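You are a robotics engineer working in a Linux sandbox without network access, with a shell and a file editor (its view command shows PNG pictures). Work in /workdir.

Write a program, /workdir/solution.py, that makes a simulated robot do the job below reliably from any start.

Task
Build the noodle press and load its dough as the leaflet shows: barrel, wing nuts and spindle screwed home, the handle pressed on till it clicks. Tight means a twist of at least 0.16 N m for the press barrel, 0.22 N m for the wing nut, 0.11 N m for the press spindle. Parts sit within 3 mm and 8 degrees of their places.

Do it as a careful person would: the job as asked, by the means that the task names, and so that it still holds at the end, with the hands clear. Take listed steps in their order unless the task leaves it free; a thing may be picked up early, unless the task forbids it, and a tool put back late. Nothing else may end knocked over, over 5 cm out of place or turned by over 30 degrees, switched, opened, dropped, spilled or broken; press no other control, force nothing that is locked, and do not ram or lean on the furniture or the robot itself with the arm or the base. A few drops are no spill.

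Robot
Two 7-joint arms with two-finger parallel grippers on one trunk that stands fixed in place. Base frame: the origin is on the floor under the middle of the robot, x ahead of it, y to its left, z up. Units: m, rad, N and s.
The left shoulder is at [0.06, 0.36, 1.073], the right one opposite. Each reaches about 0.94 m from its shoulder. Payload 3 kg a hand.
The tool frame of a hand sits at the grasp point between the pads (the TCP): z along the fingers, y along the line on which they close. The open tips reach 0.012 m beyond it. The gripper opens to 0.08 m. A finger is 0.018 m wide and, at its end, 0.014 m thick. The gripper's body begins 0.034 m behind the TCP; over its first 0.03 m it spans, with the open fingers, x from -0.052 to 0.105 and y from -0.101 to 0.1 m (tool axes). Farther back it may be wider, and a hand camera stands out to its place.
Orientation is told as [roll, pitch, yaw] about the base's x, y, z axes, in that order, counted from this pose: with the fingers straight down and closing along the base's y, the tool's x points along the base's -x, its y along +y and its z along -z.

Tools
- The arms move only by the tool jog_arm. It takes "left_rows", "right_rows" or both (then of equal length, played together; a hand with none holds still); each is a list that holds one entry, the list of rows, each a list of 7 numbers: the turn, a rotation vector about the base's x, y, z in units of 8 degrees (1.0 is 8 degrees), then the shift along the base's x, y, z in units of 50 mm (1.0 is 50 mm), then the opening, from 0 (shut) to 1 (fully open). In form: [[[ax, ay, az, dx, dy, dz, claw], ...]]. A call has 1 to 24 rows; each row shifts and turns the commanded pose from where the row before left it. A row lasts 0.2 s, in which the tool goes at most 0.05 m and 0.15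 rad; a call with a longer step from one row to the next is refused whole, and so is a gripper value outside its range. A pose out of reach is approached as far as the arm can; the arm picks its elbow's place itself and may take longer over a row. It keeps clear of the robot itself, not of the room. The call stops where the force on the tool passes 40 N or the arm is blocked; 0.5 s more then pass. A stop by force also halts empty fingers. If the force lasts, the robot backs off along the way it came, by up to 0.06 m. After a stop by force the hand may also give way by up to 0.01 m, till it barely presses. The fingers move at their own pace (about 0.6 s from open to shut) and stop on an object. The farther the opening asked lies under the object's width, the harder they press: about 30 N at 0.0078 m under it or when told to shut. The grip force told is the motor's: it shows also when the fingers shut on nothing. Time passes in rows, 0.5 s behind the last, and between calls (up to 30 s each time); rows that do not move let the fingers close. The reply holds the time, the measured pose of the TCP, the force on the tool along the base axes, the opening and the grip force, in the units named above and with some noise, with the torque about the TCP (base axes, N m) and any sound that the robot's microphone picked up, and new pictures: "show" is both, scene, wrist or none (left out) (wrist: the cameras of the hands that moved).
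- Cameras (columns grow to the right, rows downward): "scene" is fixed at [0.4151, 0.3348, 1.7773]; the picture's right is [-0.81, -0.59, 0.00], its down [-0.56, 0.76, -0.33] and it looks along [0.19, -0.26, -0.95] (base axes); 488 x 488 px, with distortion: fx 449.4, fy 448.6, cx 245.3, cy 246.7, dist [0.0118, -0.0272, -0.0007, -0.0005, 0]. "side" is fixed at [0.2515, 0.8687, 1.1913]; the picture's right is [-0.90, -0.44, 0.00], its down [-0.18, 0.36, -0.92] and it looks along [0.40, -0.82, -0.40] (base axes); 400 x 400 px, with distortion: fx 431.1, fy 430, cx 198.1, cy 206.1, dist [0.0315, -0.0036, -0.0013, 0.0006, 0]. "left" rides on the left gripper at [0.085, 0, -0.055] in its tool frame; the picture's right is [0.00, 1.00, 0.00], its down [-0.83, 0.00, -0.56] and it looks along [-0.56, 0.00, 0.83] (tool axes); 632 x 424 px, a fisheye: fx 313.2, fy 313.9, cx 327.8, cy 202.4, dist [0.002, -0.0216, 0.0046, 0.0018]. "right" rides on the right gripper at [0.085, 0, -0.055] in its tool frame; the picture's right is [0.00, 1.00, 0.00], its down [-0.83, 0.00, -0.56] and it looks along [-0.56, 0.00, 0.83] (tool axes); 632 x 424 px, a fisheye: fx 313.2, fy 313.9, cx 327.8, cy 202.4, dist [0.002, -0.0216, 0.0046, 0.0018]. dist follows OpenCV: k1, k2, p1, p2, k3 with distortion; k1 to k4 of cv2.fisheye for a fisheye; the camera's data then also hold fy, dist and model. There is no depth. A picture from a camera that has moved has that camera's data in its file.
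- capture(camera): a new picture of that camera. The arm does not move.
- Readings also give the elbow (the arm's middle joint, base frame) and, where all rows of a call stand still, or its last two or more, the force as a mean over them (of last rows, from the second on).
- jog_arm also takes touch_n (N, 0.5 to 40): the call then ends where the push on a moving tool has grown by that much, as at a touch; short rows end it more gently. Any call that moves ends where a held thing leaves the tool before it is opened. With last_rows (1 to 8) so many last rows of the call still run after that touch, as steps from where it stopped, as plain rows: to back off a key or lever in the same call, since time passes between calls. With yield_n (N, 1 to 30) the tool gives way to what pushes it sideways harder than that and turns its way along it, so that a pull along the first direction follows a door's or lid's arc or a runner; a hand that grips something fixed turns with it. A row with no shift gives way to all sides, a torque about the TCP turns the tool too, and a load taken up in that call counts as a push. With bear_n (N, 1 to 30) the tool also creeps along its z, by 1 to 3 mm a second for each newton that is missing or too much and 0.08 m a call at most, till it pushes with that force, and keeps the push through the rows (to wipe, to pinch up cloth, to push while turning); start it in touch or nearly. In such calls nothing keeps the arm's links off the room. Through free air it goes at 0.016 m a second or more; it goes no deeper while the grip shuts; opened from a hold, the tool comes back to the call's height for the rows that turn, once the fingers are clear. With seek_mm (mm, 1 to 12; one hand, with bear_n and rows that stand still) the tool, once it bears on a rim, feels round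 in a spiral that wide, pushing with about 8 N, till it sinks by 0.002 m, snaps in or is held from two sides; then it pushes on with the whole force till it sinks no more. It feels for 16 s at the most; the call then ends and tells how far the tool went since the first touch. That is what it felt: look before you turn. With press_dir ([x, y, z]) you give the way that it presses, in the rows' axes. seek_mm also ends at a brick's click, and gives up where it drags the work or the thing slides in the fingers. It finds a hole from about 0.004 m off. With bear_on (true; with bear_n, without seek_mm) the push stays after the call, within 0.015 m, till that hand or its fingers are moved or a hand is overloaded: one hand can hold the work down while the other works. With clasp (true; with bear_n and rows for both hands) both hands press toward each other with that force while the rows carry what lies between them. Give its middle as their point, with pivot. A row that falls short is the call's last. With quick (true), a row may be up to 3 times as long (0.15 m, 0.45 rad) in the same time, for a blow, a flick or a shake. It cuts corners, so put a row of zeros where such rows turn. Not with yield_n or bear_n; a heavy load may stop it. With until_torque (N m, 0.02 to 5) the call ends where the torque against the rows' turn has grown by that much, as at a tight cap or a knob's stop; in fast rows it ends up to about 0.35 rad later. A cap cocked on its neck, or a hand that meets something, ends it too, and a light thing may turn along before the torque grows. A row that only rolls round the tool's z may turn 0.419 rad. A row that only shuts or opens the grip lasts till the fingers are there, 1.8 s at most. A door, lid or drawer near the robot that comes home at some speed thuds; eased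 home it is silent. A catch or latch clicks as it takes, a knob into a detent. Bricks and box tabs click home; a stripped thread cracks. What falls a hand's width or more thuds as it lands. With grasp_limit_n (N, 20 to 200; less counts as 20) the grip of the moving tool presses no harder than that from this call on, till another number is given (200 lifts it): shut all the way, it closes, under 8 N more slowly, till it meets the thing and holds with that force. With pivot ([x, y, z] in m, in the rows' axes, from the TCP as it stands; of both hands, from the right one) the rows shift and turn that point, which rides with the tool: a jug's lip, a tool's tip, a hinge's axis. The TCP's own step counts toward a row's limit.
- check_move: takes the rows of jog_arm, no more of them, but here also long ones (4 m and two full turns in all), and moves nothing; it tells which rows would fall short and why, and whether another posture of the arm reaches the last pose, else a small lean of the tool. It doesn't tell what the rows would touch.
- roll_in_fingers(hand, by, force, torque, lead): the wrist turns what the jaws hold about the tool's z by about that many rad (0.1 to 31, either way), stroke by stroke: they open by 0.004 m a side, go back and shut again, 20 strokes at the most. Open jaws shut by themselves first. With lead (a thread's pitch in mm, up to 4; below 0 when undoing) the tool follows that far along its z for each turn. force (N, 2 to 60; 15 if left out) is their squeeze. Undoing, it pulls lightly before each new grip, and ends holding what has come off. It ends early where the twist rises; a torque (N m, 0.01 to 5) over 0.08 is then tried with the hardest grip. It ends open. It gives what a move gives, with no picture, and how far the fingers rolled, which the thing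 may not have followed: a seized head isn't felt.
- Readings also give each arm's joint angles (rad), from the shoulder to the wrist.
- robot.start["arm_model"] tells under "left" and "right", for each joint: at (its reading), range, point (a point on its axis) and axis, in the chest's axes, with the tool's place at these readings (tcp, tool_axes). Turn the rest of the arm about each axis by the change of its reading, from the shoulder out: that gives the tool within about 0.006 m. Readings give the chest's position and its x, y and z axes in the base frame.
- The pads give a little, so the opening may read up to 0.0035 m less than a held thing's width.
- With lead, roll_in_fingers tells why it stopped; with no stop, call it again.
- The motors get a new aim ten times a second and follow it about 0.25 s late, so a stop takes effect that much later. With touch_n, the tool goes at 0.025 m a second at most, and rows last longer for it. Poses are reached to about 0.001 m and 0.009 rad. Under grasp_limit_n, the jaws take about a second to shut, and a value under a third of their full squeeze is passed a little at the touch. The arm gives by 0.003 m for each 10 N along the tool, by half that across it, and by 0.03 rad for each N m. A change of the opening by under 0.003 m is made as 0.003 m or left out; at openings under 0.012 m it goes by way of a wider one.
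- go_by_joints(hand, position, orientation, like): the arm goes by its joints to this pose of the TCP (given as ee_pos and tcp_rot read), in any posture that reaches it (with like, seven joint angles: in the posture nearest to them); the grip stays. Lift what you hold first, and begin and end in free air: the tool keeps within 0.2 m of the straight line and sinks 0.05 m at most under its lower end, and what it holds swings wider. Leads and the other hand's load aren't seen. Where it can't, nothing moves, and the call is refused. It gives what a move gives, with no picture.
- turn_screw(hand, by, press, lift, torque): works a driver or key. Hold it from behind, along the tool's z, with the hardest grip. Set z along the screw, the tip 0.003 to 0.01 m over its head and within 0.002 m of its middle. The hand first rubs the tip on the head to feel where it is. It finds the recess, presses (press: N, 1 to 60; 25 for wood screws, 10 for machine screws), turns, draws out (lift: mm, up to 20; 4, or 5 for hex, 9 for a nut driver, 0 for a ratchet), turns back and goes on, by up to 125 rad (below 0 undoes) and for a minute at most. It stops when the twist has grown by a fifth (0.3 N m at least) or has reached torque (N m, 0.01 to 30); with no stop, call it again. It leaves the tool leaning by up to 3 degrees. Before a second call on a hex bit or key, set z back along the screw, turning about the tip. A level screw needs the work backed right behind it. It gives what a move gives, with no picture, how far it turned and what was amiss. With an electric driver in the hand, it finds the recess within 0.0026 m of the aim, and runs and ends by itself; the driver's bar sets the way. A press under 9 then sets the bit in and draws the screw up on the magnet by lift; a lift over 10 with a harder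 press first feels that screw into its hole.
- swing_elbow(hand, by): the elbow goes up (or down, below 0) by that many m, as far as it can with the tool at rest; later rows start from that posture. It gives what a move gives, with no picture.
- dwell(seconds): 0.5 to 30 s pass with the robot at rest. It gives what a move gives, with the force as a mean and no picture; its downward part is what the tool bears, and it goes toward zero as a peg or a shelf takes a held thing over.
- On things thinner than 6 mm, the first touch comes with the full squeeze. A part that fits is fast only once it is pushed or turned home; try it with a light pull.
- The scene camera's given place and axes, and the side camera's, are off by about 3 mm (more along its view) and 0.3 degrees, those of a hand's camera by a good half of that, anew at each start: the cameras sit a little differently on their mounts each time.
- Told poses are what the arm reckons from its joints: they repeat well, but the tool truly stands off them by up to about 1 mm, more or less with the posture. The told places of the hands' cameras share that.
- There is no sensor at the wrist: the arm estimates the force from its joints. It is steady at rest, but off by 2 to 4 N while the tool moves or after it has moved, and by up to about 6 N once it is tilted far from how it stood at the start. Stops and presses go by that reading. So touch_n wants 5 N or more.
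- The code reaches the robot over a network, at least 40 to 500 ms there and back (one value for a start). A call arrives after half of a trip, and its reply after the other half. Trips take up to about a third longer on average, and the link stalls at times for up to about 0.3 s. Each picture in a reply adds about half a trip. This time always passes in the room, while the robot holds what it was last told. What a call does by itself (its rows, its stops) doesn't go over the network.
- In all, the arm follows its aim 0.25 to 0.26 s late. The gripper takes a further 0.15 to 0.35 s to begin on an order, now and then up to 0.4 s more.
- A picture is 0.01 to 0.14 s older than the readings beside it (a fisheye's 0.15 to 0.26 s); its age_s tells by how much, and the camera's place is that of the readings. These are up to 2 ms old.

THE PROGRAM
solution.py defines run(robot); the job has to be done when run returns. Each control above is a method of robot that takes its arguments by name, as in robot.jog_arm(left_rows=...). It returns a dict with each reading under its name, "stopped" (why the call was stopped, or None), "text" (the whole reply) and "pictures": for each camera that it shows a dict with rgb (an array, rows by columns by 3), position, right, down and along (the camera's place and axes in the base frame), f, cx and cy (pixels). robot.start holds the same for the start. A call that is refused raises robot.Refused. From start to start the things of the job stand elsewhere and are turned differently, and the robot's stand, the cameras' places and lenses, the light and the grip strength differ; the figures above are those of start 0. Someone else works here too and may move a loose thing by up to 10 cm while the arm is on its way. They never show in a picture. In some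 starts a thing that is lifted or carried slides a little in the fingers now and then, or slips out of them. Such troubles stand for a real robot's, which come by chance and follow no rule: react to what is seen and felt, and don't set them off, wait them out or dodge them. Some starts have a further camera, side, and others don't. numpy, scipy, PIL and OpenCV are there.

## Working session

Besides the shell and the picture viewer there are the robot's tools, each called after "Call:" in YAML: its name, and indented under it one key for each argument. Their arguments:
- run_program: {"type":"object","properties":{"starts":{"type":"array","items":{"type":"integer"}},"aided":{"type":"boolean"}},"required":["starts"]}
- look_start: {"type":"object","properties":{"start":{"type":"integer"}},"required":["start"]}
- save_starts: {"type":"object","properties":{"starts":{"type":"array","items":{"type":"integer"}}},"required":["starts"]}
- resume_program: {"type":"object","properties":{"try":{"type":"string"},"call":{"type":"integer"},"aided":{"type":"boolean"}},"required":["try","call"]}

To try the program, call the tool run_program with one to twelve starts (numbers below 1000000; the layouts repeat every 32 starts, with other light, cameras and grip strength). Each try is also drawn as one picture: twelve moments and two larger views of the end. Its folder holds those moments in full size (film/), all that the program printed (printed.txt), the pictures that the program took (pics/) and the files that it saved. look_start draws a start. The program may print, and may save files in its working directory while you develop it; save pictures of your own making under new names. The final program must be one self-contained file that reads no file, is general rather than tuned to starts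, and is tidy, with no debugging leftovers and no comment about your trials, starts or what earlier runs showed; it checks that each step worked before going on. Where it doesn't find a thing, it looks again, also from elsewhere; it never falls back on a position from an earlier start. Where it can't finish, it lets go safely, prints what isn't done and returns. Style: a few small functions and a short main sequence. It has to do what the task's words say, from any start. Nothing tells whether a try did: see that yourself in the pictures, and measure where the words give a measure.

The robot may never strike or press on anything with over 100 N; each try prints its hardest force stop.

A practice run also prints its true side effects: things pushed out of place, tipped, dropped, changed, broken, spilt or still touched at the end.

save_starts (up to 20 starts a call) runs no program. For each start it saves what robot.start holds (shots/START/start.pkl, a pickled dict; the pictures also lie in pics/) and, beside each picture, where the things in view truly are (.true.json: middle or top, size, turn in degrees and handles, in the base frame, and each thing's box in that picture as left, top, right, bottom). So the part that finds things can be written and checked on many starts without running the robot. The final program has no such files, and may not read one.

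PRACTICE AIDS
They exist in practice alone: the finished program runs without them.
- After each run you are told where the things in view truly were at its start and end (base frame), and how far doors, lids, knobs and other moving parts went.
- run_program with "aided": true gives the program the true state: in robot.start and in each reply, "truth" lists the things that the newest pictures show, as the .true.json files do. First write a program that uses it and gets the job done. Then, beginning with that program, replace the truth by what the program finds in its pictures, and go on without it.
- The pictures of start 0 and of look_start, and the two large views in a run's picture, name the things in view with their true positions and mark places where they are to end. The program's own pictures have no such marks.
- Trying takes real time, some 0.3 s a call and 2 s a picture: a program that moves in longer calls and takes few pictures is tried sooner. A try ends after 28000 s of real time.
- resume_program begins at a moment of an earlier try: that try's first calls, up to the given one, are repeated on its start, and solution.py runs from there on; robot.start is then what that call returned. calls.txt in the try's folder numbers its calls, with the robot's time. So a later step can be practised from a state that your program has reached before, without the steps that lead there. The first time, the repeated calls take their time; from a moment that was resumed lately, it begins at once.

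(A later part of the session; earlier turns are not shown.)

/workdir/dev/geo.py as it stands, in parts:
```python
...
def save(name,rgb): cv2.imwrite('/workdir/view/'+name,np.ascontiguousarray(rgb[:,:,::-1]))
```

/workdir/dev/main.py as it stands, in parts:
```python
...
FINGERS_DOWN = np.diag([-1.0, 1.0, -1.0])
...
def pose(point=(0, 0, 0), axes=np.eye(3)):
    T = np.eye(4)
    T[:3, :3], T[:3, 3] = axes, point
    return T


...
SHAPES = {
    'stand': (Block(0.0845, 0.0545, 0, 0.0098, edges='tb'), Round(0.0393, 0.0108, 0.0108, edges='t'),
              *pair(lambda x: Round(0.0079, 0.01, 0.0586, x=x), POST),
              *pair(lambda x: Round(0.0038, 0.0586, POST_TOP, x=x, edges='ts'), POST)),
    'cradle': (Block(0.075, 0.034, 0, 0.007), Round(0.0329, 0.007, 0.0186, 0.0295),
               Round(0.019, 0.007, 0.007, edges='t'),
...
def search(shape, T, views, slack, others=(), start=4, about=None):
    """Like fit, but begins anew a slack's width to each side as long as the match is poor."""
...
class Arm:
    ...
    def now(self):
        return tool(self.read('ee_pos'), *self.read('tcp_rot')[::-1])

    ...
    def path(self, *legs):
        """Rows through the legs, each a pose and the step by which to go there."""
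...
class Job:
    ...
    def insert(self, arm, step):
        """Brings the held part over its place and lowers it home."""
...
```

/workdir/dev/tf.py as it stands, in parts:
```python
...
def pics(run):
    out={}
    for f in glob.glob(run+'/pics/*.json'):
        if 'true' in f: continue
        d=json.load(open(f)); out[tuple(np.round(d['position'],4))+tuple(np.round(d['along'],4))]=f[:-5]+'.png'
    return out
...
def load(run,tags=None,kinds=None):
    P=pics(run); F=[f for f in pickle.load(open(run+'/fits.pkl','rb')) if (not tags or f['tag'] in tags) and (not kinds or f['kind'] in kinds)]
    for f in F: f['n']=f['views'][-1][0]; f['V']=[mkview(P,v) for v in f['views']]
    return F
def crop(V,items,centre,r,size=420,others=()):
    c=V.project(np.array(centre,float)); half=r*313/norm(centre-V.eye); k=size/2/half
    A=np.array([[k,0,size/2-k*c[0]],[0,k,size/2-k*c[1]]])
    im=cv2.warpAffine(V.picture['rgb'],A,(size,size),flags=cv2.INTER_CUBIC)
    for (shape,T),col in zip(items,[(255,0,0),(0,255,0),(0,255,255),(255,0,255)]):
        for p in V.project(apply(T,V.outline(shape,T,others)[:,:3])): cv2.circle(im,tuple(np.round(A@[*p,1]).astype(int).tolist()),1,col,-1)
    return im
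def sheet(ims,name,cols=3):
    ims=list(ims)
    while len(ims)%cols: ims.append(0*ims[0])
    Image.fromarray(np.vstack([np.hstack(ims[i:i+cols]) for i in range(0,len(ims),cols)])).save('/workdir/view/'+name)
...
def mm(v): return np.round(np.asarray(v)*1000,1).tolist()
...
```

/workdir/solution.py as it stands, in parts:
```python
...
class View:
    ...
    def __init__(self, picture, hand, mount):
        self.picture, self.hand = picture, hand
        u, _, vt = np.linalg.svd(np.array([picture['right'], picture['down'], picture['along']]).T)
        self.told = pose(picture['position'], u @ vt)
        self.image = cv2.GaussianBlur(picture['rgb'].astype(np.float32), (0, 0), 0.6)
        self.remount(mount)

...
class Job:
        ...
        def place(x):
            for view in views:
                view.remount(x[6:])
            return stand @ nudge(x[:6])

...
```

```bash
cd /workdir; cp solution.py dev/solution_v36.py; cat > dev/seq.py <<'E'
"""seq.py RUN : the hand pictures of a run with the camera's place."""
import sys,glob,json,numpy as np
run=sys.argv[1]; a,b=(int(x) for x in sys.argv[2:4]) if len(sys.argv)>2 else (0,9999)
out=[]
for f in sorted(glob.glob(run+'/pics/*.json')):
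    n=f.split('/')[-1][:-5]
    if 'true' in n or not a<=int(n[:3])<=b: continue
    d=json.load(open(f)); A=np.array([d['right'],d['down'],d['along']]); z=-.56*A[1]+.83*A[2]; x=-.83*A[1]-.56*A[2]
    p=np.array(d['position'])-.085*x+.055*z
    out.append('%s(%.0f,%.0f,%.0f)'%(n[:5].replace('_',''),*(p*1000)))
print(' '.join(out))
E
python3 dev/seq.py runs/036_start231 200 300; echo; python3 dev/seq.py runs/036_start242 170 300
```

```text
201r(598,-164,998) 203r(601,-166,872) 209r(575,9,1047) 211r(575,10,1028) 216r(575,10,998) 219r(596,-112,999) 221r(599,-110,872) 226r(544,124,1048) 228r(542,125,1027) 234r(543,125,999) 237l(691,444,999) 239l(696,445,811) 247l(790,301,1060) 249l(635,300,1059) 251l(480,300,1059) 253l(360,299,1059) 255r(790,-219,1060) 258r(635,-220,1060) 260r(480,-220,1060) 262r(360,-220,1060) 264l(737,388,998) 267l(737,388,803) 272l(558,67,999) 274l(557,66,962) 278l(558,67,999) 282r(492,-118,998) 285r(494,-119,800) 290r(574,9,998) 292r(574,9,956)

172r(602,-189,998) 175r(599,-190,805) 189l(791,300,1059) 191l(636,299,1060) 193l(480,300,1060) 195l(361,299,1060) 198r(790,-220,1060) 200r(635,-220,1060) 202r(480,-220,1060) 204r(360,-220,1060) 207r(598,-186,998) 209r(597,-186,805) 222l(791,299,1060) 224l(636,300,1060) 226l(481,300,1060) 228l(361,300,1059) 230r(790,-220,1060) 233r(635,-220,1060) 235r(480,-220,1060) 237r(360,-220,1060) 239r(597,-185,998) 242r(598,-185,805) 247r(686,63,998) 249r(683,63,909) 253r(683,63,998) 255r(602,-115,999) 258r(600,-115,805) 264r(683,63,999) 266r(683,64,908) 271r(683,63,999) 273r(598,-283,998) 275r(598,-282,811) 280r(682,63,999) 282r(683,62,914) 287r(683,61,998) 289r(795,-110,998) 291r(795,-110,873) 296r(702,7,1047) 298r(702,5,1028)
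```

```bash
cd /workdir; python3 - <<'E'
from PIL import Image, ImageDraw
fs=['036_start231/pics/237_left','036_start231/pics/239_left','036_start231/pics/264_left','036_start242/pics/175_right','036_start242/pics/209_right','036_start242/pics/249_right']
S=Image.new('RGB',(3*500,2*424))
for i,f in enumerate(fs):
    im=Image.open('runs/'+f+'.png').convert('RGB').crop((78,0,578,424)); ImageDraw.Draw(im).text((4,4),f[9:],fill=(255,255,0)); S.paste(im,(i%3*500,i//3*424))
S.save('view/s36.png')
E
grep -n . runs/036_start242/calls.txt | sed -n '158,200p' | cut -d: -f2 | tr '\n' ';'; echo; sed -n '218,232p' runs/036_start231/calls.txt | tr '\n' ';'
```

```text
158 339.8 s go_by_joints;159 339.9 s capture;160 341.6 s go_by_joints;161 341.7 s capture;162 343.3 s go_by_joints;163 343.4 s capture;164 346.8 s go_by_joints;165 346.9 s capture;166 349.1 s go_by_joints;167 349.2 s capture;168 351.0 s go_by_joints;169 351.1 s capture;170 352.6 s go_by_joints;171 352.8 s capture;172 366.1 s go_by_joints;173 366.2 s capture;174 369.2 s jog_arm;175 369.3 s capture;176 372.7 s jog_arm;177 374.9 s jog_arm;178 376.4 s jog_arm;179 379.0 s jog_arm;180 380.1 s jog_arm;181 382.9 s jog_arm;182 386.1 s jog_arm;183 389.7 s jog_arm;184 390.9 s jog_arm;185 392.8 s go_by_joints;186 396.2 s go_by_joints;187 396.3 s capture;188 398.4 s go_by_joints;189 398.6 s capture;190 400.3 s go_by_joints;191 400.4 s capture;192 401.9 s go_by_joints;193 402.0 s capture;194 405.4 s go_by_joints;195 405.6 s capture;196 407.8 s go_by_joints;197 407.9 s capture;198 409.6 s go_by_joints;199 409.7 s capture;200 411.2 s go_by_joints;
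218 457.9 s capture;219 460.2 s go_by_joints;220 460.4 s capture;221 462.1 s go_by_joints;222 462.3 s capture;223 463.9 s go_by_joints;224 464.1 s capture;225 481.1 s go_by_joints;226 481.2 s capture;227 485.3 s jog_arm;228 485.4 s capture;229 490.2 s jog_arm;230 491.6 s jog_arm;231 495.1 s jog_arm;232 497.4 s go_by_joints;
```

View /workdir/view/s36.png

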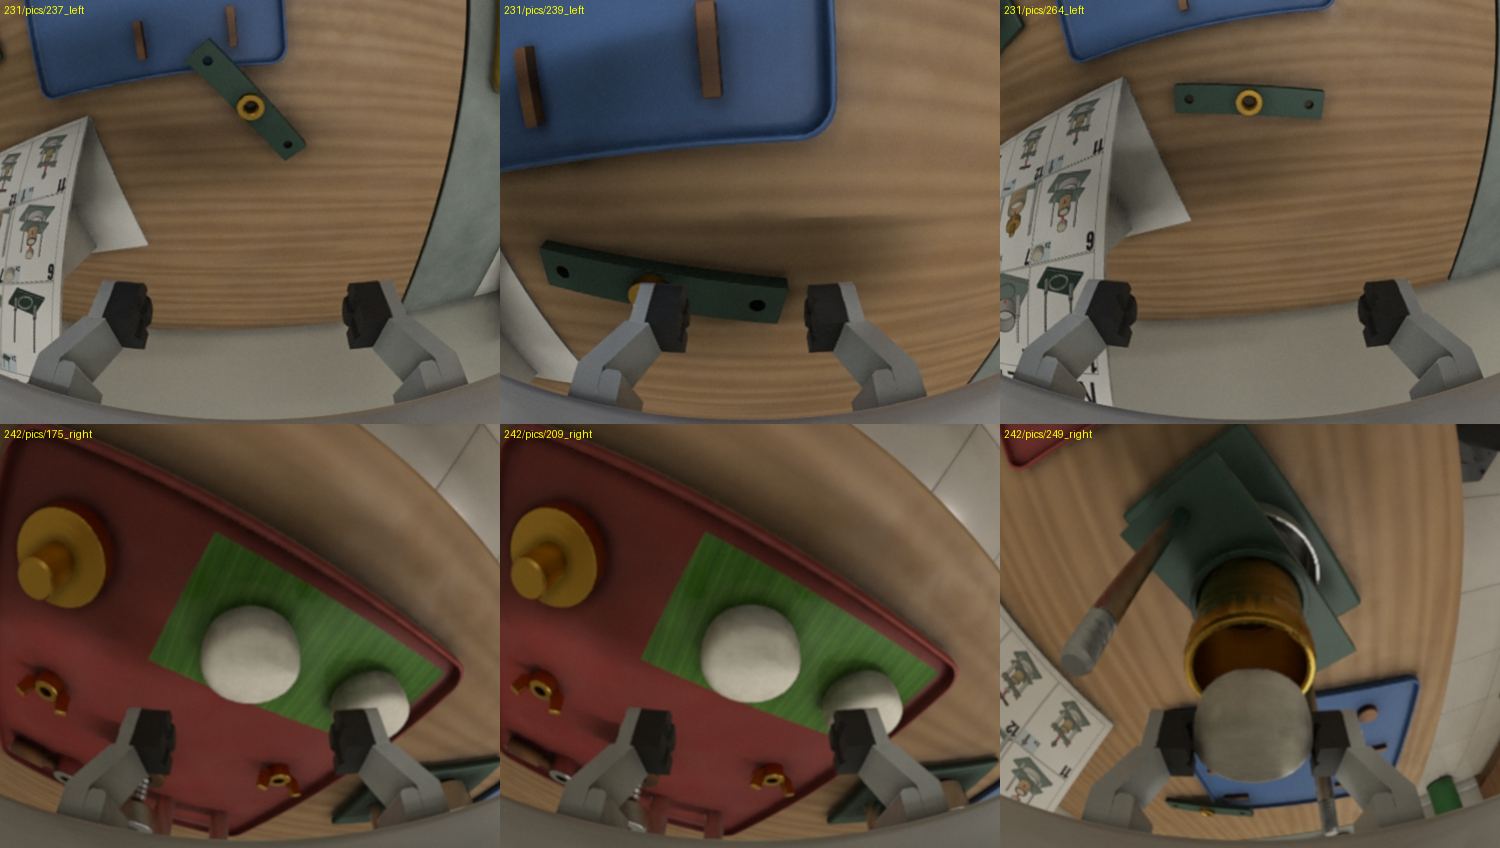

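```bash
cd /workdir; cat > /tmp/d6.py <<'E'
import pickle,sys,numpy as np,glob
for run in sorted(glob.glob('runs/029_*')+glob.glob('runs/03[45]_*')):
    C=[c for c in pickle.load(open(run+'/calls.pkl','rb'))]; seq=[]
    for n,f,ch,k,r in C:
        if f=='jog_arm' and 'right_rows' in k and 'left_rows' not in k:
            o=k['right_rows'][0][-1][6]*80
            if min(abs(o-x) for x in (39,36,33))<.01 :
                seq.append('%s%.0f:%.1f/%.1f%s'%(ch[0][:1],o,r['right_gripper_width']*1000,r['right_grip_force'],'!' if r['stopped'] else ''))
            elif seq: print(run[5:],' '.join(seq)); seq=[]
E
python3 /tmp/d6.py; cat dev/exp.py | head -5; ls dev
```

```text
029_start34 g39:39.2/1.2 r39:39.2/1.2 d39:39.2/1.0 s39:39.2/1.3 l39:39.2/1.0
029_start34 g39:35.9/22.6! r39:38.9/1.0 d39:38.9/0.7 s39:38.9/0.7 s39:38.9/0.2 l39:38.9/0.7
029_start36 g39:39.5/1.8 r39:39.5/1.7 d39:39.5/1.3 s39:39.5/1.7 l39:39.5/0.9
029_start36 g39:39.5/1.2 r39:39.5/1.4 d39:39.5/1.1 s39:39.5/1.5 l39:39.5/1.2
029_start53 g39:39.2/1.1 r39:39.2/1.2 d39:39.2/1.0 s39:39.2/1.2 l39:39.2/1.5
029_start53 g39:36.8/3.4! r39:39.6/0.2 g39:39.6/0.1 d39:39.6/0.1 p39:39.6/0.2!
029_start53 g39:38.8/1.5! r39:38.8/1.8 d39:38.8/1.4 s39:38.8/1.3 l39:38.8/0.9
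029_start58 g39:39.3/1.2 r39:39.3/1.6 d39:39.3/1.2 s39:39.3/1.5 l39:39.3/1.5
029_start58 g39:38.9/1.3! r39:39.1/1.4 d39:39.1/1.5 s39:39.1/1.1 l39:39.1/1.6
034_start119 g39:32.8/10.2! g39:39.0/0.1 g39:39.0/0.9 r39:39.0/0.4 d39:39.0/0.8 s39:39.0/0.3 l39:39.0/0.9
034_start119 g39:35.5/17.1! g39:39.3/1.3 r39:39.3/1.2 d39:39.3/1.0 s39:39.3/1.2 s39:39.3/1.0 l39:39.3/0.9
034_start120 g39:39.4/1.1 r39:39.4/1.2 d39:39.4/1.9 s39:39.4/0.9 l39:39.4/1.0
034_start120 g39:38.6/0.0! g39:39.0/1.7 r39:39.0/2.0 d39:39.0/1.4 s39:39.0/1.2 l39:39.0/1.7
034_start147 g39:32.4/10.2! g39:38.9/1.4 r39:38.9/0.5 d39:38.9/0.9 s39:38.9/1.0 l39:38.9/1.0
034_start147 g39:39.2/1.6 r39:39.2/1.0 d39:39.2/1.4 s39:39.2/1.5 l39:39.2/1.2
034_start157 g39:39.4/0.9 r39:39.4/1.5 d39:39.4/0.6 s39:39.4/1.3 l39:39.4/1.2
034_start157 g39:32.6/10.7! g39:39.0/0.6 g39:38.9/0.7 r39:38.9/1.1 d39:38.9/0.8 s39:38.9/0.9 l39:38.9/1.0
035_start119 g39:32.8/9.4! g39:38.7/0.6 g39:38.7/0.8 r39:38.7/0.7 d39:38.7/0.8 i39:38.7/0.4 l39:38.7/0.8
035_start119 g39:39.3/1.3 r39:39.3/1.3 d39:39.3/1.3 i39:39.3/1.5 l39:39.3/0.7
035_start2 g39:39.3/1.2 r39:39.3/1.6 d39:39.3/1.1 i39:39.3/1.2 l39:39.3/0.8
035_start2 g39:38.2/2.0! g39:38.2/1.6 r39:38.2/1.9 d39:38.2/1.7 i39:38.2/2.0 l39:38.2/1.8
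035_start21 g39:31.9/10.4! g39:38.9/0.4 g39:38.9/0.6 g36:35.3/2.1! g36:35.3/2.5 r36:35.3/1.9 d36:35.3/2.3 i36:35.3/2.1 l36:35.3/2.1
035_start21 g39:38.6/1.9! g39:38.6/1.5 r39:38.6/1.5 d39:38.6/1.3 i39:38.6/1.8 l39:38.6/2.2
035_start30 g39:39.3/1.4 r39:39.3/2.0 d39:39.3/0.7 i39:39.3/1.3 l39:39.3/1.2
035_start30 g39:38.2/1.8! g39:38.2/2.0 r39:38.2/2.0 d39:38.2/1.0 i39:38.2/1.8 l39:38.2/1.6
from core import *
import pickle,measure,geo
KNOWN=('time','left_','right_','chest','left joints','right joints')
class Spy:
    def __init__(s,robot): s.r=robot; s.start=robot.start; s.Refused=robot.Refused; s.n=0; s.log=[]
__pycache__
brief.sh
build.py
closeups.py
core.py
exp.py
geo.py
lab.py
m1.py
m2.py
m3.py
main.py
measure.py
mock.py
parts.py
quality.py
seq.py
slides.py
solution_v36.py
spy.py
state.pkl
state008.pkl
state010.pkl
state014.pkl
state021.pkl
summ.py
sv.py
tf.py
tfind.py
tfind2.py
tl.py
tplan.py
truth.py
tsv.py
vis.py
```

```bash
cd /workdir; cat > /tmp/d7.py <<'E'
import sys; sys.path.insert(0,'/workdir/dev')
from tf import *
ims=[]
for run in sorted(glob.glob('runs/035_*')+glob.glob('runs/034_*')):
    C={c[0]:c for c in pickle.load(open(run+'/calls.pkl','rb'))}
    F=load(run,['measure','inspect'],['barrel','dough']); k=0
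    for i,f in enumerate(F):
        if f['tag']=='inspect' and f['kind']=='dough':
            m=F[i-1]; V=m['V']; now=V[0].hand[1]; T0=now@pose((0,0,.021),FINGERS_DOWN); sh=SHAPES['dough']
            a,sa=search(sh,T0,V,(.002,.0007,0,0,0,0),about=now); b,sb=search(sh,T0,V,(.002,.0007,.003,0,0,0),about=now)
            print(run[5:],'fixed',mm((inv(now)@a)[:3,3]-[0,0,.021]),'%.2f'%sa,'free',mm((inv(now)@b)[:3,3]-[0,0,.021]),'%.2f'%sb,'world',mm((a-T0)[:2,3]),'inspect',mm((f['T']-f['T0'])[:3,3]),'%.2f'%f['score'])
            if len(ims)<6 and k==1: ims.append(crop(V[0],[(sh,T0),(sh,b)],T0[:3,3]+[0,0,.012],.04,400))
            k+=1
sheet(ims,'dg.png',3)
E
python3 /tmp/d7.py
```

```text
034_start119 fixed [1.4, 0.8, -0.0] 0.34 free [3.4, 0.5, -2.4] 0.36 world [-1.6, -0.3] inspect [-1.1, 0.4, -0.9] 0.70
034_start119 fixed [0.7, 0.6, 0.0] 0.33 free [3.7, 2.1, -3.3] 0.42 world [-0.9, 0.0] inspect [0.5, -0.4, -2.6] 0.57
034_start120 fixed [-0.0, 0.7, 0.0] 0.25 free [2.0, 0.0, -2.3] 0.35 world [-0.5, 0.5] inspect [-0.8, -1.1, -0.9] 0.62
034_start120 fixed [0.6, 0.1, -0.0] 0.22 free [2.7, -1.2, -2.1] 0.32 world [-0.5, -0.4] inspect [-1.8, 0.4, -0.7] 0.58
034_start147 fixed [0.8, 0.9, -0.0] 0.33 free [2.3, -0.9, -1.8] 0.34 world [-1.2, 0.0] inspect [-1.7, -0.7, -0.9] 0.67
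034_start147 fixed [-0.6, 0.4, -0.0] 0.33 free [2.2, -0.5, -2.2] 0.35 world [0.1, 0.8] inspect [4.1, 2.4, -6.6] 0.64
034_start147 fixed [-2.2, -0.0, -0.0] 0.23 free [5.6, 0.5, -0.2] 0.26 world [1.5, 1.6] inspect [1.6, -0.4, -0.8] 0.60
034_start157 fixed [0.4, 1.4, 0.0] 0.27 free [3.6, -0.7, -3.7] 0.32 world [-1.4, -0.0] inspect [-2.0, -0.7, -0.8] 0.63
034_start157 fixed [-0.9, 1.2, -0.0] 0.25 free [2.6, -0.9, -3.9] 0.35 world [-0.9, 1.1] inspect [1.1, 2.8, -4.7] 0.47
035_start119 fixed [-1.9, -0.5, -0.0] 0.30 free [3.6, 1.3, -3.3] 0.35 world [1.8, 0.8] inspect [-0.7, -0.4, -0.7] 0.75
035_start119 fixed [-0.1, -0.3, 0.0] 0.28 free [-2.5, 0.3, 3.7] 0.41 world [0.3, -0.2] inspect [2.2, 1.1, -1.3] 0.62
035_start2 fixed [0.3, 0.5, 0.0] 0.27 free [3.3, 1.0, -3.3] 0.35 world [-0.6, -0.1] inspect [-0.9, -1.2, -1.0] 0.64
035_start2 fixed [-0.1, 0.4, 0.0] 0.25 free [2.2, -0.2, -2.7] 0.33 world [-0.3, 0.3] inspect [-1.3, 0.4, -0.9] 0.61
035_start21 fixed [0.5, -0.4, 0.0] 0.27 free [3.0, -0.1, -2.8] 0.29 world [0.1, -0.6] inspect [-0.8, -1.7, -1.3] 0.63
035_start21 fixed [-0.5, -0.5, 0.0] 0.29 free [2.1, 0.1, -2.9] 0.31 world [0.6, 0.2] inspect [3.0, 2.1, -4.1] 0.60
035_start30 fixed [0.6, 0.1, -0.0] 0.28 free [1.7, -0.0, -1.3] 0.34 world [-0.5, -0.4] inspect [-0.4, -1.2, -1.1] 0.66
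035_start30 fixed [-0.7, 0.0, -0.0] 0.30 free [2.6, 1.4, -2.4] 0.35 world [0.4, 0.6] inspect [-0.3, 4.1, -1.7] 0.61
```

View /workdir/view/dg.png

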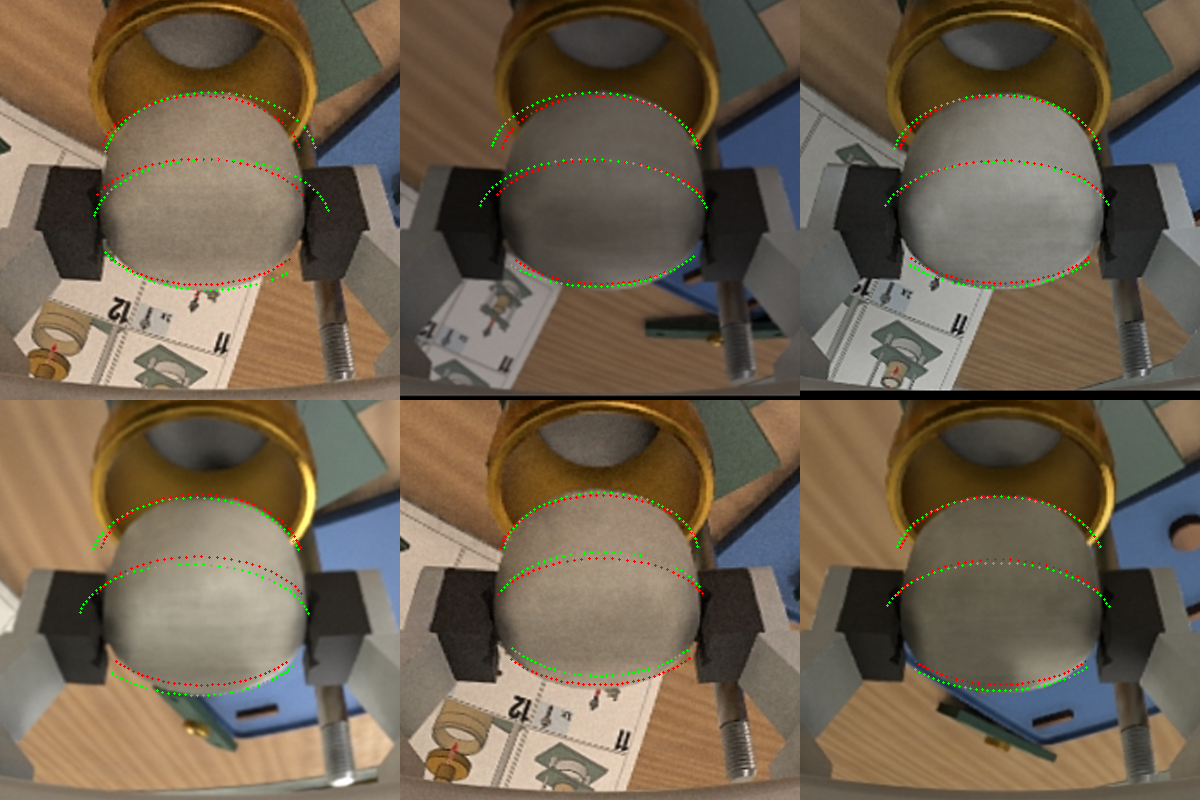

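```bash
cd /workdir; ls; diff solution.py dev/main.py && echo same; wc -l solution.py
```

```text
dev
pics
runs
shots
solution.py
src
src_old_025
start0
view
same
1324 solution.py
```

```bash
cd /workdir; sed -n 1,420p solution.py
```

```text
"""Builds the noodle press and loads its dough, guided by the two hand cameras.

Each part is modelled as a few simple solids. Their outlines are matched to the pictures to find
the parts and to measure how they sit in the fingers; the solids also serve to choose free grips.
Poses are 4 x 4 matrices in the base frame, and a part's origin is the middle of its underside.
"""
from collections import namedtuple
from functools import lru_cache
from itertools import product

import cv2
import numpy as np
from numpy.linalg import inv, norm
from scipy.spatial.transform import Rotation

DEG = np.pi / 180
TABLE = 0.74
UP = np.array([0.0, 0.0, 1.0])
FINGERS_DOWN = np.diag([-1.0, 1.0, -1.0])


class Trouble(Exception):
    """The job cannot go on."""


class Retry(Exception):
    """The step at hand has to be begun again."""


class StandMoved(Retry):
    """The stand has to be found again first."""


# ---------------------------------------------------------------- poses

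def turn(vector):
    return Rotation.from_rotvec(vector).as_matrix()


def pose(point=(0, 0, 0), axes=np.eye(3)):
    T = np.eye(4)
    T[:3, :3], T[:3, 3] = axes, point
    return T


def nudge(six):
    return pose(six[:3], turn(six[3:]))


def upright(point, yaw=0.0):
    return pose(point, turn(UP * yaw))


def tool(point, yaw=0.0, pitch=0.0, roll=0.0):
    return pose(point, Rotation.from_euler('xyz', [roll, pitch, yaw]).as_matrix() @ FINGERS_DOWN)


def tool_angles(T):
    """Roll, pitch and yaw as the robot counts them."""
    return Rotation.from_matrix(T[:3, :3] @ FINGERS_DOWN).as_euler('xyz')


def raised(T, height):
    return pose(UP * height) @ T


def no_lower(T, z):
    return raised(T, max(0, z - T[2, 3]))


def apply(T, points):
    return np.asarray(points) @ T[:3, :3].T + T[:3, 3]


def unit(v):
    return v / np.maximum(norm(v, axis=-1, keepdims=True), 1e-12)


def wrap(angle):
    return (angle + np.pi) % (2 * np.pi) - np.pi


def heading(T):
    return np.arctan2(T[1, 0], T[0, 0])


def tilt(T):
    return np.arccos(np.clip(T[2, 2], -1, 1))


def apart(A, B):
    """Level distance between two poses."""
    return norm((A - B)[:2, 3])


def twist(A, B):
    """The rotation vector that turns pose A into pose B."""
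    return Rotation.from_matrix(B[:3, :3] @ A[:3, :3].T).as_rotvec()


def pivot(A, B):
    """A point on the upright axis about which pose A turns into pose B."""
    way = (B - A)[:3, 3] * [1, 1, 0]
    return A[:3, 3] + way / 2 + np.cross(UP, way) / (2 * np.tan(twist(A, B)[2] / 2))


def cheapest(options, extra):
    """Of (cost, choice) pairs, the one whose cost and extra(choice) together are least."""
    best = np.inf, None
    for cost, choice in sorted(options, key=lambda option: option[0]):
        if cost >= best[0]:
            break
        cost += extra(choice)
        if cost < best[0]:
            best = cost, choice
    return best


# ---------------------------------------------------------------- solids

def line(a, b, step):
    """Rows of point and direction along a straight edge."""
    a, b = np.array(a, float), np.array(b, float)
    n = max(1, int(norm(b - a) / step))
    return np.c_[a + (b - a) * (np.arange(n)[:, None] + 0.5) / n, np.tile(unit(b - a), (n, 1))]


def slab(start, way, low, high):
    """Where rays enter and leave the space between two bounds."""
    way = np.where(abs(way) < 1e-9, 1e-9, way)
    a, b = (low - start) / way, (high - start) / way
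    return np.minimum(a, b), np.maximum(a, b)


def chord(start, way, radius):
    """Where rays enter and leave a circle; in reverse order if they miss it."""
    length = np.maximum((way * way).sum(1), 1e-12)
    middle = -(start * way).sum(1) / length
    half = middle ** 2 - ((start * start).sum(1) - radius ** 2) / length
    half = np.sign(half) * np.sqrt(abs(half))
    return middle - half, middle + half


class Round(namedtuple('Round', 'r z0 z1 bore x edges', defaults=(0, 0, 'tisb'))):
    """An upright cylinder or tube. The edges that show: top, inner, sides, bottom."""

    def hides(self, start, way, margin):
        flat = start[:, :2] - [self.x, 0]
        a, b = chord(flat, way[:, :2], self.r + margin)
        c, d = slab(start[:, 2], way[:, 2], self.z0 - margin, self.z1 + margin)
        enter, leave = np.maximum(a, c).clip(0), np.minimum(b, d).clip(None, 1)
        hit = (enter < leave) & (self.z1 > self.z0)
        if self.bore:
            a, b = chord(flat, way[:, :2], self.bore - margin)
            hit &= (enter < a) | (leave > b)
        return hit

    def distance(self, points):
        r, z = np.hypot(points[:, 0] - self.x, points[:, 1]), points[:, 2]
        return np.hypot(r - r.clip(self.bore, self.r), z - z.clip(self.z0, self.z1))

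    def outline(self, eye, step):
        edges = []
        for key, r, z in (('t', self.r, self.z1), ('i', self.bore, self.z1), ('b', self.r, self.z0)):
            if key in self.edges and r:
                a = np.linspace(0, 2 * np.pi, max(24, int(2 * np.pi * r / step)), endpoint=False)
                cos, sin = np.cos(a), np.sin(a)
                edges.append(np.c_[self.x + r * cos, r * sin, z + 0 * a, -sin, cos, 0 * a])
        away = np.hypot(eye[0] - self.x, eye[1])
        if 's' in self.edges and away > 1.2 * self.r:
            for side in (-1, 1):
                a = np.arctan2(eye[1], eye[0] - self.x) + side * np.arccos(self.r / away)
                foot = [self.x + self.r * np.cos(a), self.r * np.sin(a)]
                edges.append(line([*foot, self.z0], [*foot, self.z1], step))
        return edges


class Block(namedtuple('Block', 'half_x half_y z0 z1 x y edges', defaults=(0, 0, 'tsb'))):
    """A box. The edges that show: top, sides, bottom."""

    def bounds(self):
        return np.array([[self.x - self.half_x, self.y - self.half_y, self.z0],
                         [self.x + self.half_x, self.y + self.half_y, self.z1]])

    def hides(self, start, way, margin):
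        low, high = self.bounds()
        a, b = slab(start, way, low - margin, high + margin)
        return a.max(1).clip(0) < b.min(1).clip(None, 1)

    def distance(self, points):
        return norm(points - points.clip(*self.bounds()), axis=1)

    def outline(self, eye, step):
        corners = [(self.x + i * self.half_x, self.y + j * self.half_y)
                   for i, j in ((1, 1), (-1, 1), (-1, -1), (1, -1))]
        return [line(p, q, step) for a, b in zip(corners, corners[1:] + corners[:1])
                for key, p, q in (('t', (*a, self.z1), (*b, self.z1)), ('b', (*a, self.z0), (*b, self.z0)),
                                  ('s', (*a, self.z0), (*a, self.z1))) if key in self.edges]


class Rod(namedtuple('Rod', 'r x0 x1 z')):
    """A cylinder that lies along x."""
    SWAP = np.array([[0, 0, -1.0], [0, 1, 0], [1, 0, 0]])

    def stood(self):
        return Round(self.r, self.x0, self.x1, 0, -self.z, 's')

    def hides(self, start, way, margin):
        return self.stood().hides(start @ self.SWAP.T, way @ self.SWAP.T, margin)

    def distance(self, points):
        return self.stood().distance(points @ self.SWAP.T)

    def outline(self, eye, step):
        return [np.c_[edge[:, :3] @ self.SWAP, edge[:, 3:] @ self.SWAP]
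                for edge in self.stood().outline(self.SWAP @ eye, step)]


def outline(shape, eye, step):
    return np.vstack([edge for solid in shape for edge in solid.outline(eye, step)])


@lru_cache(maxsize=None)
def skeleton(shape):
    """Points along the edges of a shape."""
    return outline(shape, np.ones(3), 0.004)[:, :3]


def distance(shape, T, points):
    local = apply(inv(T), points)
    return np.min([solid.distance(local) for solid in shape], axis=0)


def gap(shape, T, things):
    """The least room between a shape and any of the things, each a shape with its pose."""
    points = apply(T, skeleton(shape))
    return min([1.0] + [min(distance(other, at, points).min(), distance(shape, T, apply(at, skeleton(other))).min())
                        for other, at in things if apart(at, T) < 0.25])


def pair(make, offset):
    return [make(-offset), make(offset)]


# ---------------------------------------------------------------- the parts and the hand

POST = 0.06
POST_TOP = 0.1837

# The first solid of each shape has the top face by which the part is recognised.
SHAPES = {
    'stand': (Block(0.0845, 0.0545, 0, 0.0098, edges='tb'), Round(0.0393, 0.0108, 0.0108, edges='t'),
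              *pair(lambda x: Round(0.0079, 0.01, 0.0586, x=x), POST),
              *pair(lambda x: Round(0.0038, 0.0586, POST_TOP, x=x, edges='ts'), POST)),
    'cradle': (Block(0.075, 0.034, 0, 0.007), Round(0.0329, 0.007, 0.0186, 0.0295),
               Round(0.019, 0.007, 0.007, edges='t'),
               *pair(lambda x: Round(0.0046, 0.007, 0.007, x=x, edges='t'), POST)),
    'bridge': (Block(0.075, 0.015, 0, 0.0096), Round(0.0127, 0.0096, 0.0177, 0.0078),
               *pair(lambda x: Round(0.0046, 0.0096, 0.0096, x=x, edges='t'), POST)),
    'bowl': (Round(0.0446, 0.004, 0.036, 0.0435, edges='tsb'),),
    'barrel': (Round(0.027, 0.057, 0.0595, 0.0248, edges='ti'), Round(0.028, 0.043, 0.057, 0.0245, edges='s'),
               Round(0.0272, 0, 0.043, 0.0245, edges='sb')),
    'disc': (Round(0.0261, 0.001, 0.003, edges='t'),),
    'piston': (Round(0.023, 0, 0.0106), Round(0.008, 0.0106, 0.0283)),
    'dough': (Round(0.021, 0.0044, 0.0197),),
    'spindle': (Round(0.0136, 0.048, 0.0613), Round(0.0054, 0, 0.048, edges='sb'),
                Round(0.0038, 0.0613, 0.0758, edges='ts')),
    'handle': (Round(0.0116, 0, 0.018, 0.0055), Rod(0.0082, 0.0245, 0.056, 0.0082),
               Rod(0.0082, -0.056, -0.0245, 0.0082)),
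    'spacer': (Round(0.0089, 0, 0.09, 0.006),),
    'nut': (Round(0.0081, 0, 0.0108, 0.0041),
            *pair(lambda x: Block(0.0032, 0.0016, 0.008, 0.0196, x, edges='t'), 0.0142)),
}
RESTS = {'spindle': (Round(0.016, 0, 0.025),), 'spacer': (Round(0.004, 0, 0.025),)}
PLATES = ('cradle', 'bridge')
WINGED = ('nut', 'handle')
LOOSE_FITS = ('bowl', 'disc', 'dough', 'piston', 'spacer')

# Colours as log(red / green) and log(blue / green), and how far they may stray.
TEAL, BRASS, PALE, STEEL = (-0.22, -0.16, 0.13), (0.3, -0.85, 0.3), (0.03, -0.08, 0.12), (0.08, -0.12, 0.2)

# How a part looks: its colour, the score of a good match, and the heights over the table at which to seek it.
Look = namedtuple('Look', 'colour good rests', defaults=((0.004,),))
LOOKS = {
    'stand': Look(TEAL, 1.5, (0,)), 'cradle': Look(TEAL, 1.55, (0.002, 0.012)),
    'bridge': Look(TEAL, 1.47, (0.002, 0.012)), 'bowl': Look(STEEL, 1.8), 'barrel': Look((0.15, -0.5, 0.35), 1.85),
    'disc': Look(BRASS, 2.15, (0.013, 0.003)), 'piston': Look(BRASS, 1.7), 'dough': Look(PALE, 1.95),
    'spindle': Look(STEEL, 1.75), 'handle': Look(STEEL, 1.85), 'spacer': Look(STEEL, 1.65), 'nut': Look(BRASS, 1.65),
}

# How a part is gripped: the fingertips' height over its underside, its width there, the opening for
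# coming and going, and how far beside its middle.
Grip = namedtuple('Grip', 'tip width opening aside', defaults=(0,))
GRIPS = {
    'bowl': Grip(0.016, 0.0032, 0.024, -0.044), 'cradle': Grip(0.0095, 0.065, 0.08),
    'disc': Grip(-0.001, 0.051, 0.066), 'barrel': Grip(0.045, 0.056, 0.068), 'dough': Grip(0.009, 0.039, 0.056),
    'piston': Grip(0.015, 0.0175, 0.03), 'spacer': Grip(0.076, 0.0175, 0.032), 'bridge': Grip(0.011, 0.0245, 0.04),
    'nut': Grip(0.005, 0.016, 0.03), 'spindle': Grip(0.05, 0.0267, 0.04), 'handle': Grip(0.003, 0.0235, 0.038),
}

# A thread: its pitch, the turns till it is home, the twist asked for, a stroke and the opening between strokes.
Thread = namedtuple('Thread', 'pitch turns twist stroke opening')
THREADS = {
    'barrel': Thread(0.0025, 2.0, 0.16, 76 * DEG, 0.066),
    'nut': Thread(0.00125, 5.8, 0.22, 180 * DEG, 0.046),
    'spindle': Thread(0.00175, 5.9, 0.11, 260 * DEG, 0.038),
}

# The leaflet's steps: the part, its place along the stand, the heights of its underside where it meets
# the press, where the hand has brought it home and where it ends, and the part that it is centred on.
Step = namedtuple('Step', 'name kind x entry stop seat on', defaults=(None,))
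STEPS = (
    Step('bowl on its ring', 'bowl', 0, 0.02, 0.012, 0.012),
    Step('cradle over the posts', 'cradle', 0, POST_TOP, 0.06, 0.06),
    Step('disc in the cradle', 'disc', 0, 0.085, 0.084, 0.068, 'cradle'),
    Step('barrel screwed in', 'barrel', 0, 0.08, 0.077, 0.072, 'cradle'),
    Step('first lump of dough', 'dough', 0, 0.132, 0.125, 0.072, 'barrel'),
    Step('second lump of dough', 'dough', 0, 0.132, 0.125, 0.096, 'barrel'),
    Step('piston on the dough', 'piston', 0, 0.132, 0.121, 0.12, 'barrel'),
    Step('first spacer', 'spacer', -POST, POST_TOP, 0.068, 0.068),
    Step('second spacer', 'spacer', POST, POST_TOP, 0.068, 0.068),
    Step('bridge over the posts', 'bridge', 0, POST_TOP, 0.158, 0.158),
    Step('first wing nut screwed on', 'nut', -POST, POST_TOP, 0.175, 0.168),
    Step('second wing nut screwed on', 'nut', POST, POST_TOP, 0.175, 0.168),
    Step('spindle screwed in', 'spindle', 0, 0.176, 0.16, 0.15, 'bridge'),
    Step('handle pressed on', 'handle', 0, 0.226, 0.213, 0.212, 'spindle'),
)

# The hand in the tool frame: body, side box, camera with its stalk, and wrist.
PALM = (Block(0.022, 0.102, -0.105, -0.034),)
BODY = (Block(0.027, 0.102, -0.105, -0.034), Block(0.012, 0.016, -0.078, -0.04, -0.04),
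        Block(0.019, 0.013, -0.08, -0.045, 0.091), Block(0.025, 0.006, -0.11, -0.068, 0.05), Round(0.046, -0.2, -0.105))


def fingers(opening):
    return (*pair(lambda y: Block(0.0095, 0.0075, -0.012, 0.012, 0, y), opening / 2 + 0.007),
            *pair(lambda y: Block(0.0105, 0.013, -0.034, -0.008, 0, y), opening / 2 + 0.013))


class Part:
    def __init__(self, kind, T):
        self.kind, self.shape, self.pose = kind, SHAPES[kind], T
        self.mounted = kind == 'stand'


# ---------------------------------------------------------------- seeing

class View:
    """A picture from a hand's fisheye camera."""

    def __init__(self, picture, hand, mount):
        self.picture, self.hand = picture, hand
        u, _, vt = np.linalg.svd(np.array([picture['right'], picture['down'], picture['along']]).T)
        self.told = pose(picture['position'], u @ vt)
        self.image = cv2.GaussianBlur(picture['rgb'].astype(np.float32), (0, 0), 0.6)
        self.remount(mount)

    def remount(self, error):
        self.pose = self.told @ nudge(error)
        self.eye = self.pose[:3, 3]

    def project(self, points):
        lens, q = self.picture, (points - self.eye) @ self.pose[:3, :3]
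        r = np.maximum(np.hypot(q[..., 0], q[..., 1]), 1e-12)
        angle = np.arctan2(r, q[..., 2])
        scale = angle * np.polyval([*lens['dist'][::-1], 1], angle ** 2) / r
        return q[..., :2] * scale[..., None] * [lens['f'], lens['fy']] + [lens['cx'] - 0.5, lens['cy'] - 0.5]

    def sample(self, pixels):
        return cv2.remap(self.image, pixels.astype(np.float32), None, cv2.INTER_CUBIC,
                         borderMode=cv2.BORDER_REPLICATE)

    def sees(self, points, things=()):
        """Which points lie in the picture, hidden neither by the hand nor by the things."""
        pixels, size = self.project(points), np.array(self.image.shape[1::-1])
        seen = ((pixels > 5) & (pixels < size - 6)).all(1) & (norm(pixels - size / 2, axis=1) < 310)
        for (shape, T), margin in [(self.hand, 0.001)] + [(thing, -0.0002) for thing in things]:
            start = apply(inv(T), points)
            way = apply(inv(T), self.eye) - start
            for solid in shape:
                seen &= ~solid.hides(start, way, margin)
        return seen

    def outline(self, shape, T, others):
        edges = outline(shape, apply(inv(T), self.eye), max(0.0012, norm(T[:3, 3] - self.eye) / 110))
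        return edges[self.sees(apply(T, edges[:, :3]), [(shape, T), *others])]

    def match(self, edges, T, reach):
        """For each outline point: the nearest edge in the picture, its normal and its weight."""
        points = apply(T, edges[:, :3])
        pixels = self.project(points)
        along = unit(self.project(points + edges[:, 3:] @ T[:3, :3].T * 1e-4) - pixels)
        normal = along[:, ::-1] * [1, -1]
        steps = np.arange(-2 * np.ceil(2.5 * reach + 1), 2 * np.ceil(2.5 * reach + 1) + 1) / 2
        across = pixels[:, None] + normal[:, None] * steps[:, None]
        profile = sum(self.sample(across + along[:, None] * k) for k in (-1, 0, 1)) / 3
        slope = norm(profile[:, 2:] - profile[:, :-2], axis=2)
        before, peak, after, steps = slope[:, :-2], slope[:, 1:-1], slope[:, 2:], steps[2:-2]
        peak = np.where((peak >= after) & (peak > before), peak, 0)
        best = np.arange(len(edges)), (peak / (peak + 10) * np.exp(-0.5 * (steps / reach) ** 2)).argmax(1)
        bend = np.minimum((before - 2 * peak + after)[best], -1e-6)
        offset = steps[best[1]] + 0.25 * (before - after)[best] / bend * (peak[best] > 0)
        return pixels + normal * offset[:, None], normal, np.clip((peak[best] - 2.5) / 12, 0, 1)


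def adjust(shape, views, place, slack, others=(), start=3):
    """Finds the numbers x, each within about its slack, for which the shape at place(x) fits the
    views best. Returns them with the share of the outline that lies on edges."""
    slack = np.asarray(slack, float)
    x, free = np.zeros(len(slack)), np.flatnonzero(slack)
    prior = 1 / slack[free] ** 2
    for reach in [r for r in (12, 8, 6, 4, 3, 2, 1.5, 1, 1) if r <= start]:
        T = place(x)
        shown = [(view, view.outline(shape, T, others)) for view in views]
        shown = [(view, edges, *view.match(edges, T, reach)) for view, edges in shown if len(edges) > 8]
        if not shown:
            return x, 0.0

        def misses(trial):
            at = place(trial)
```

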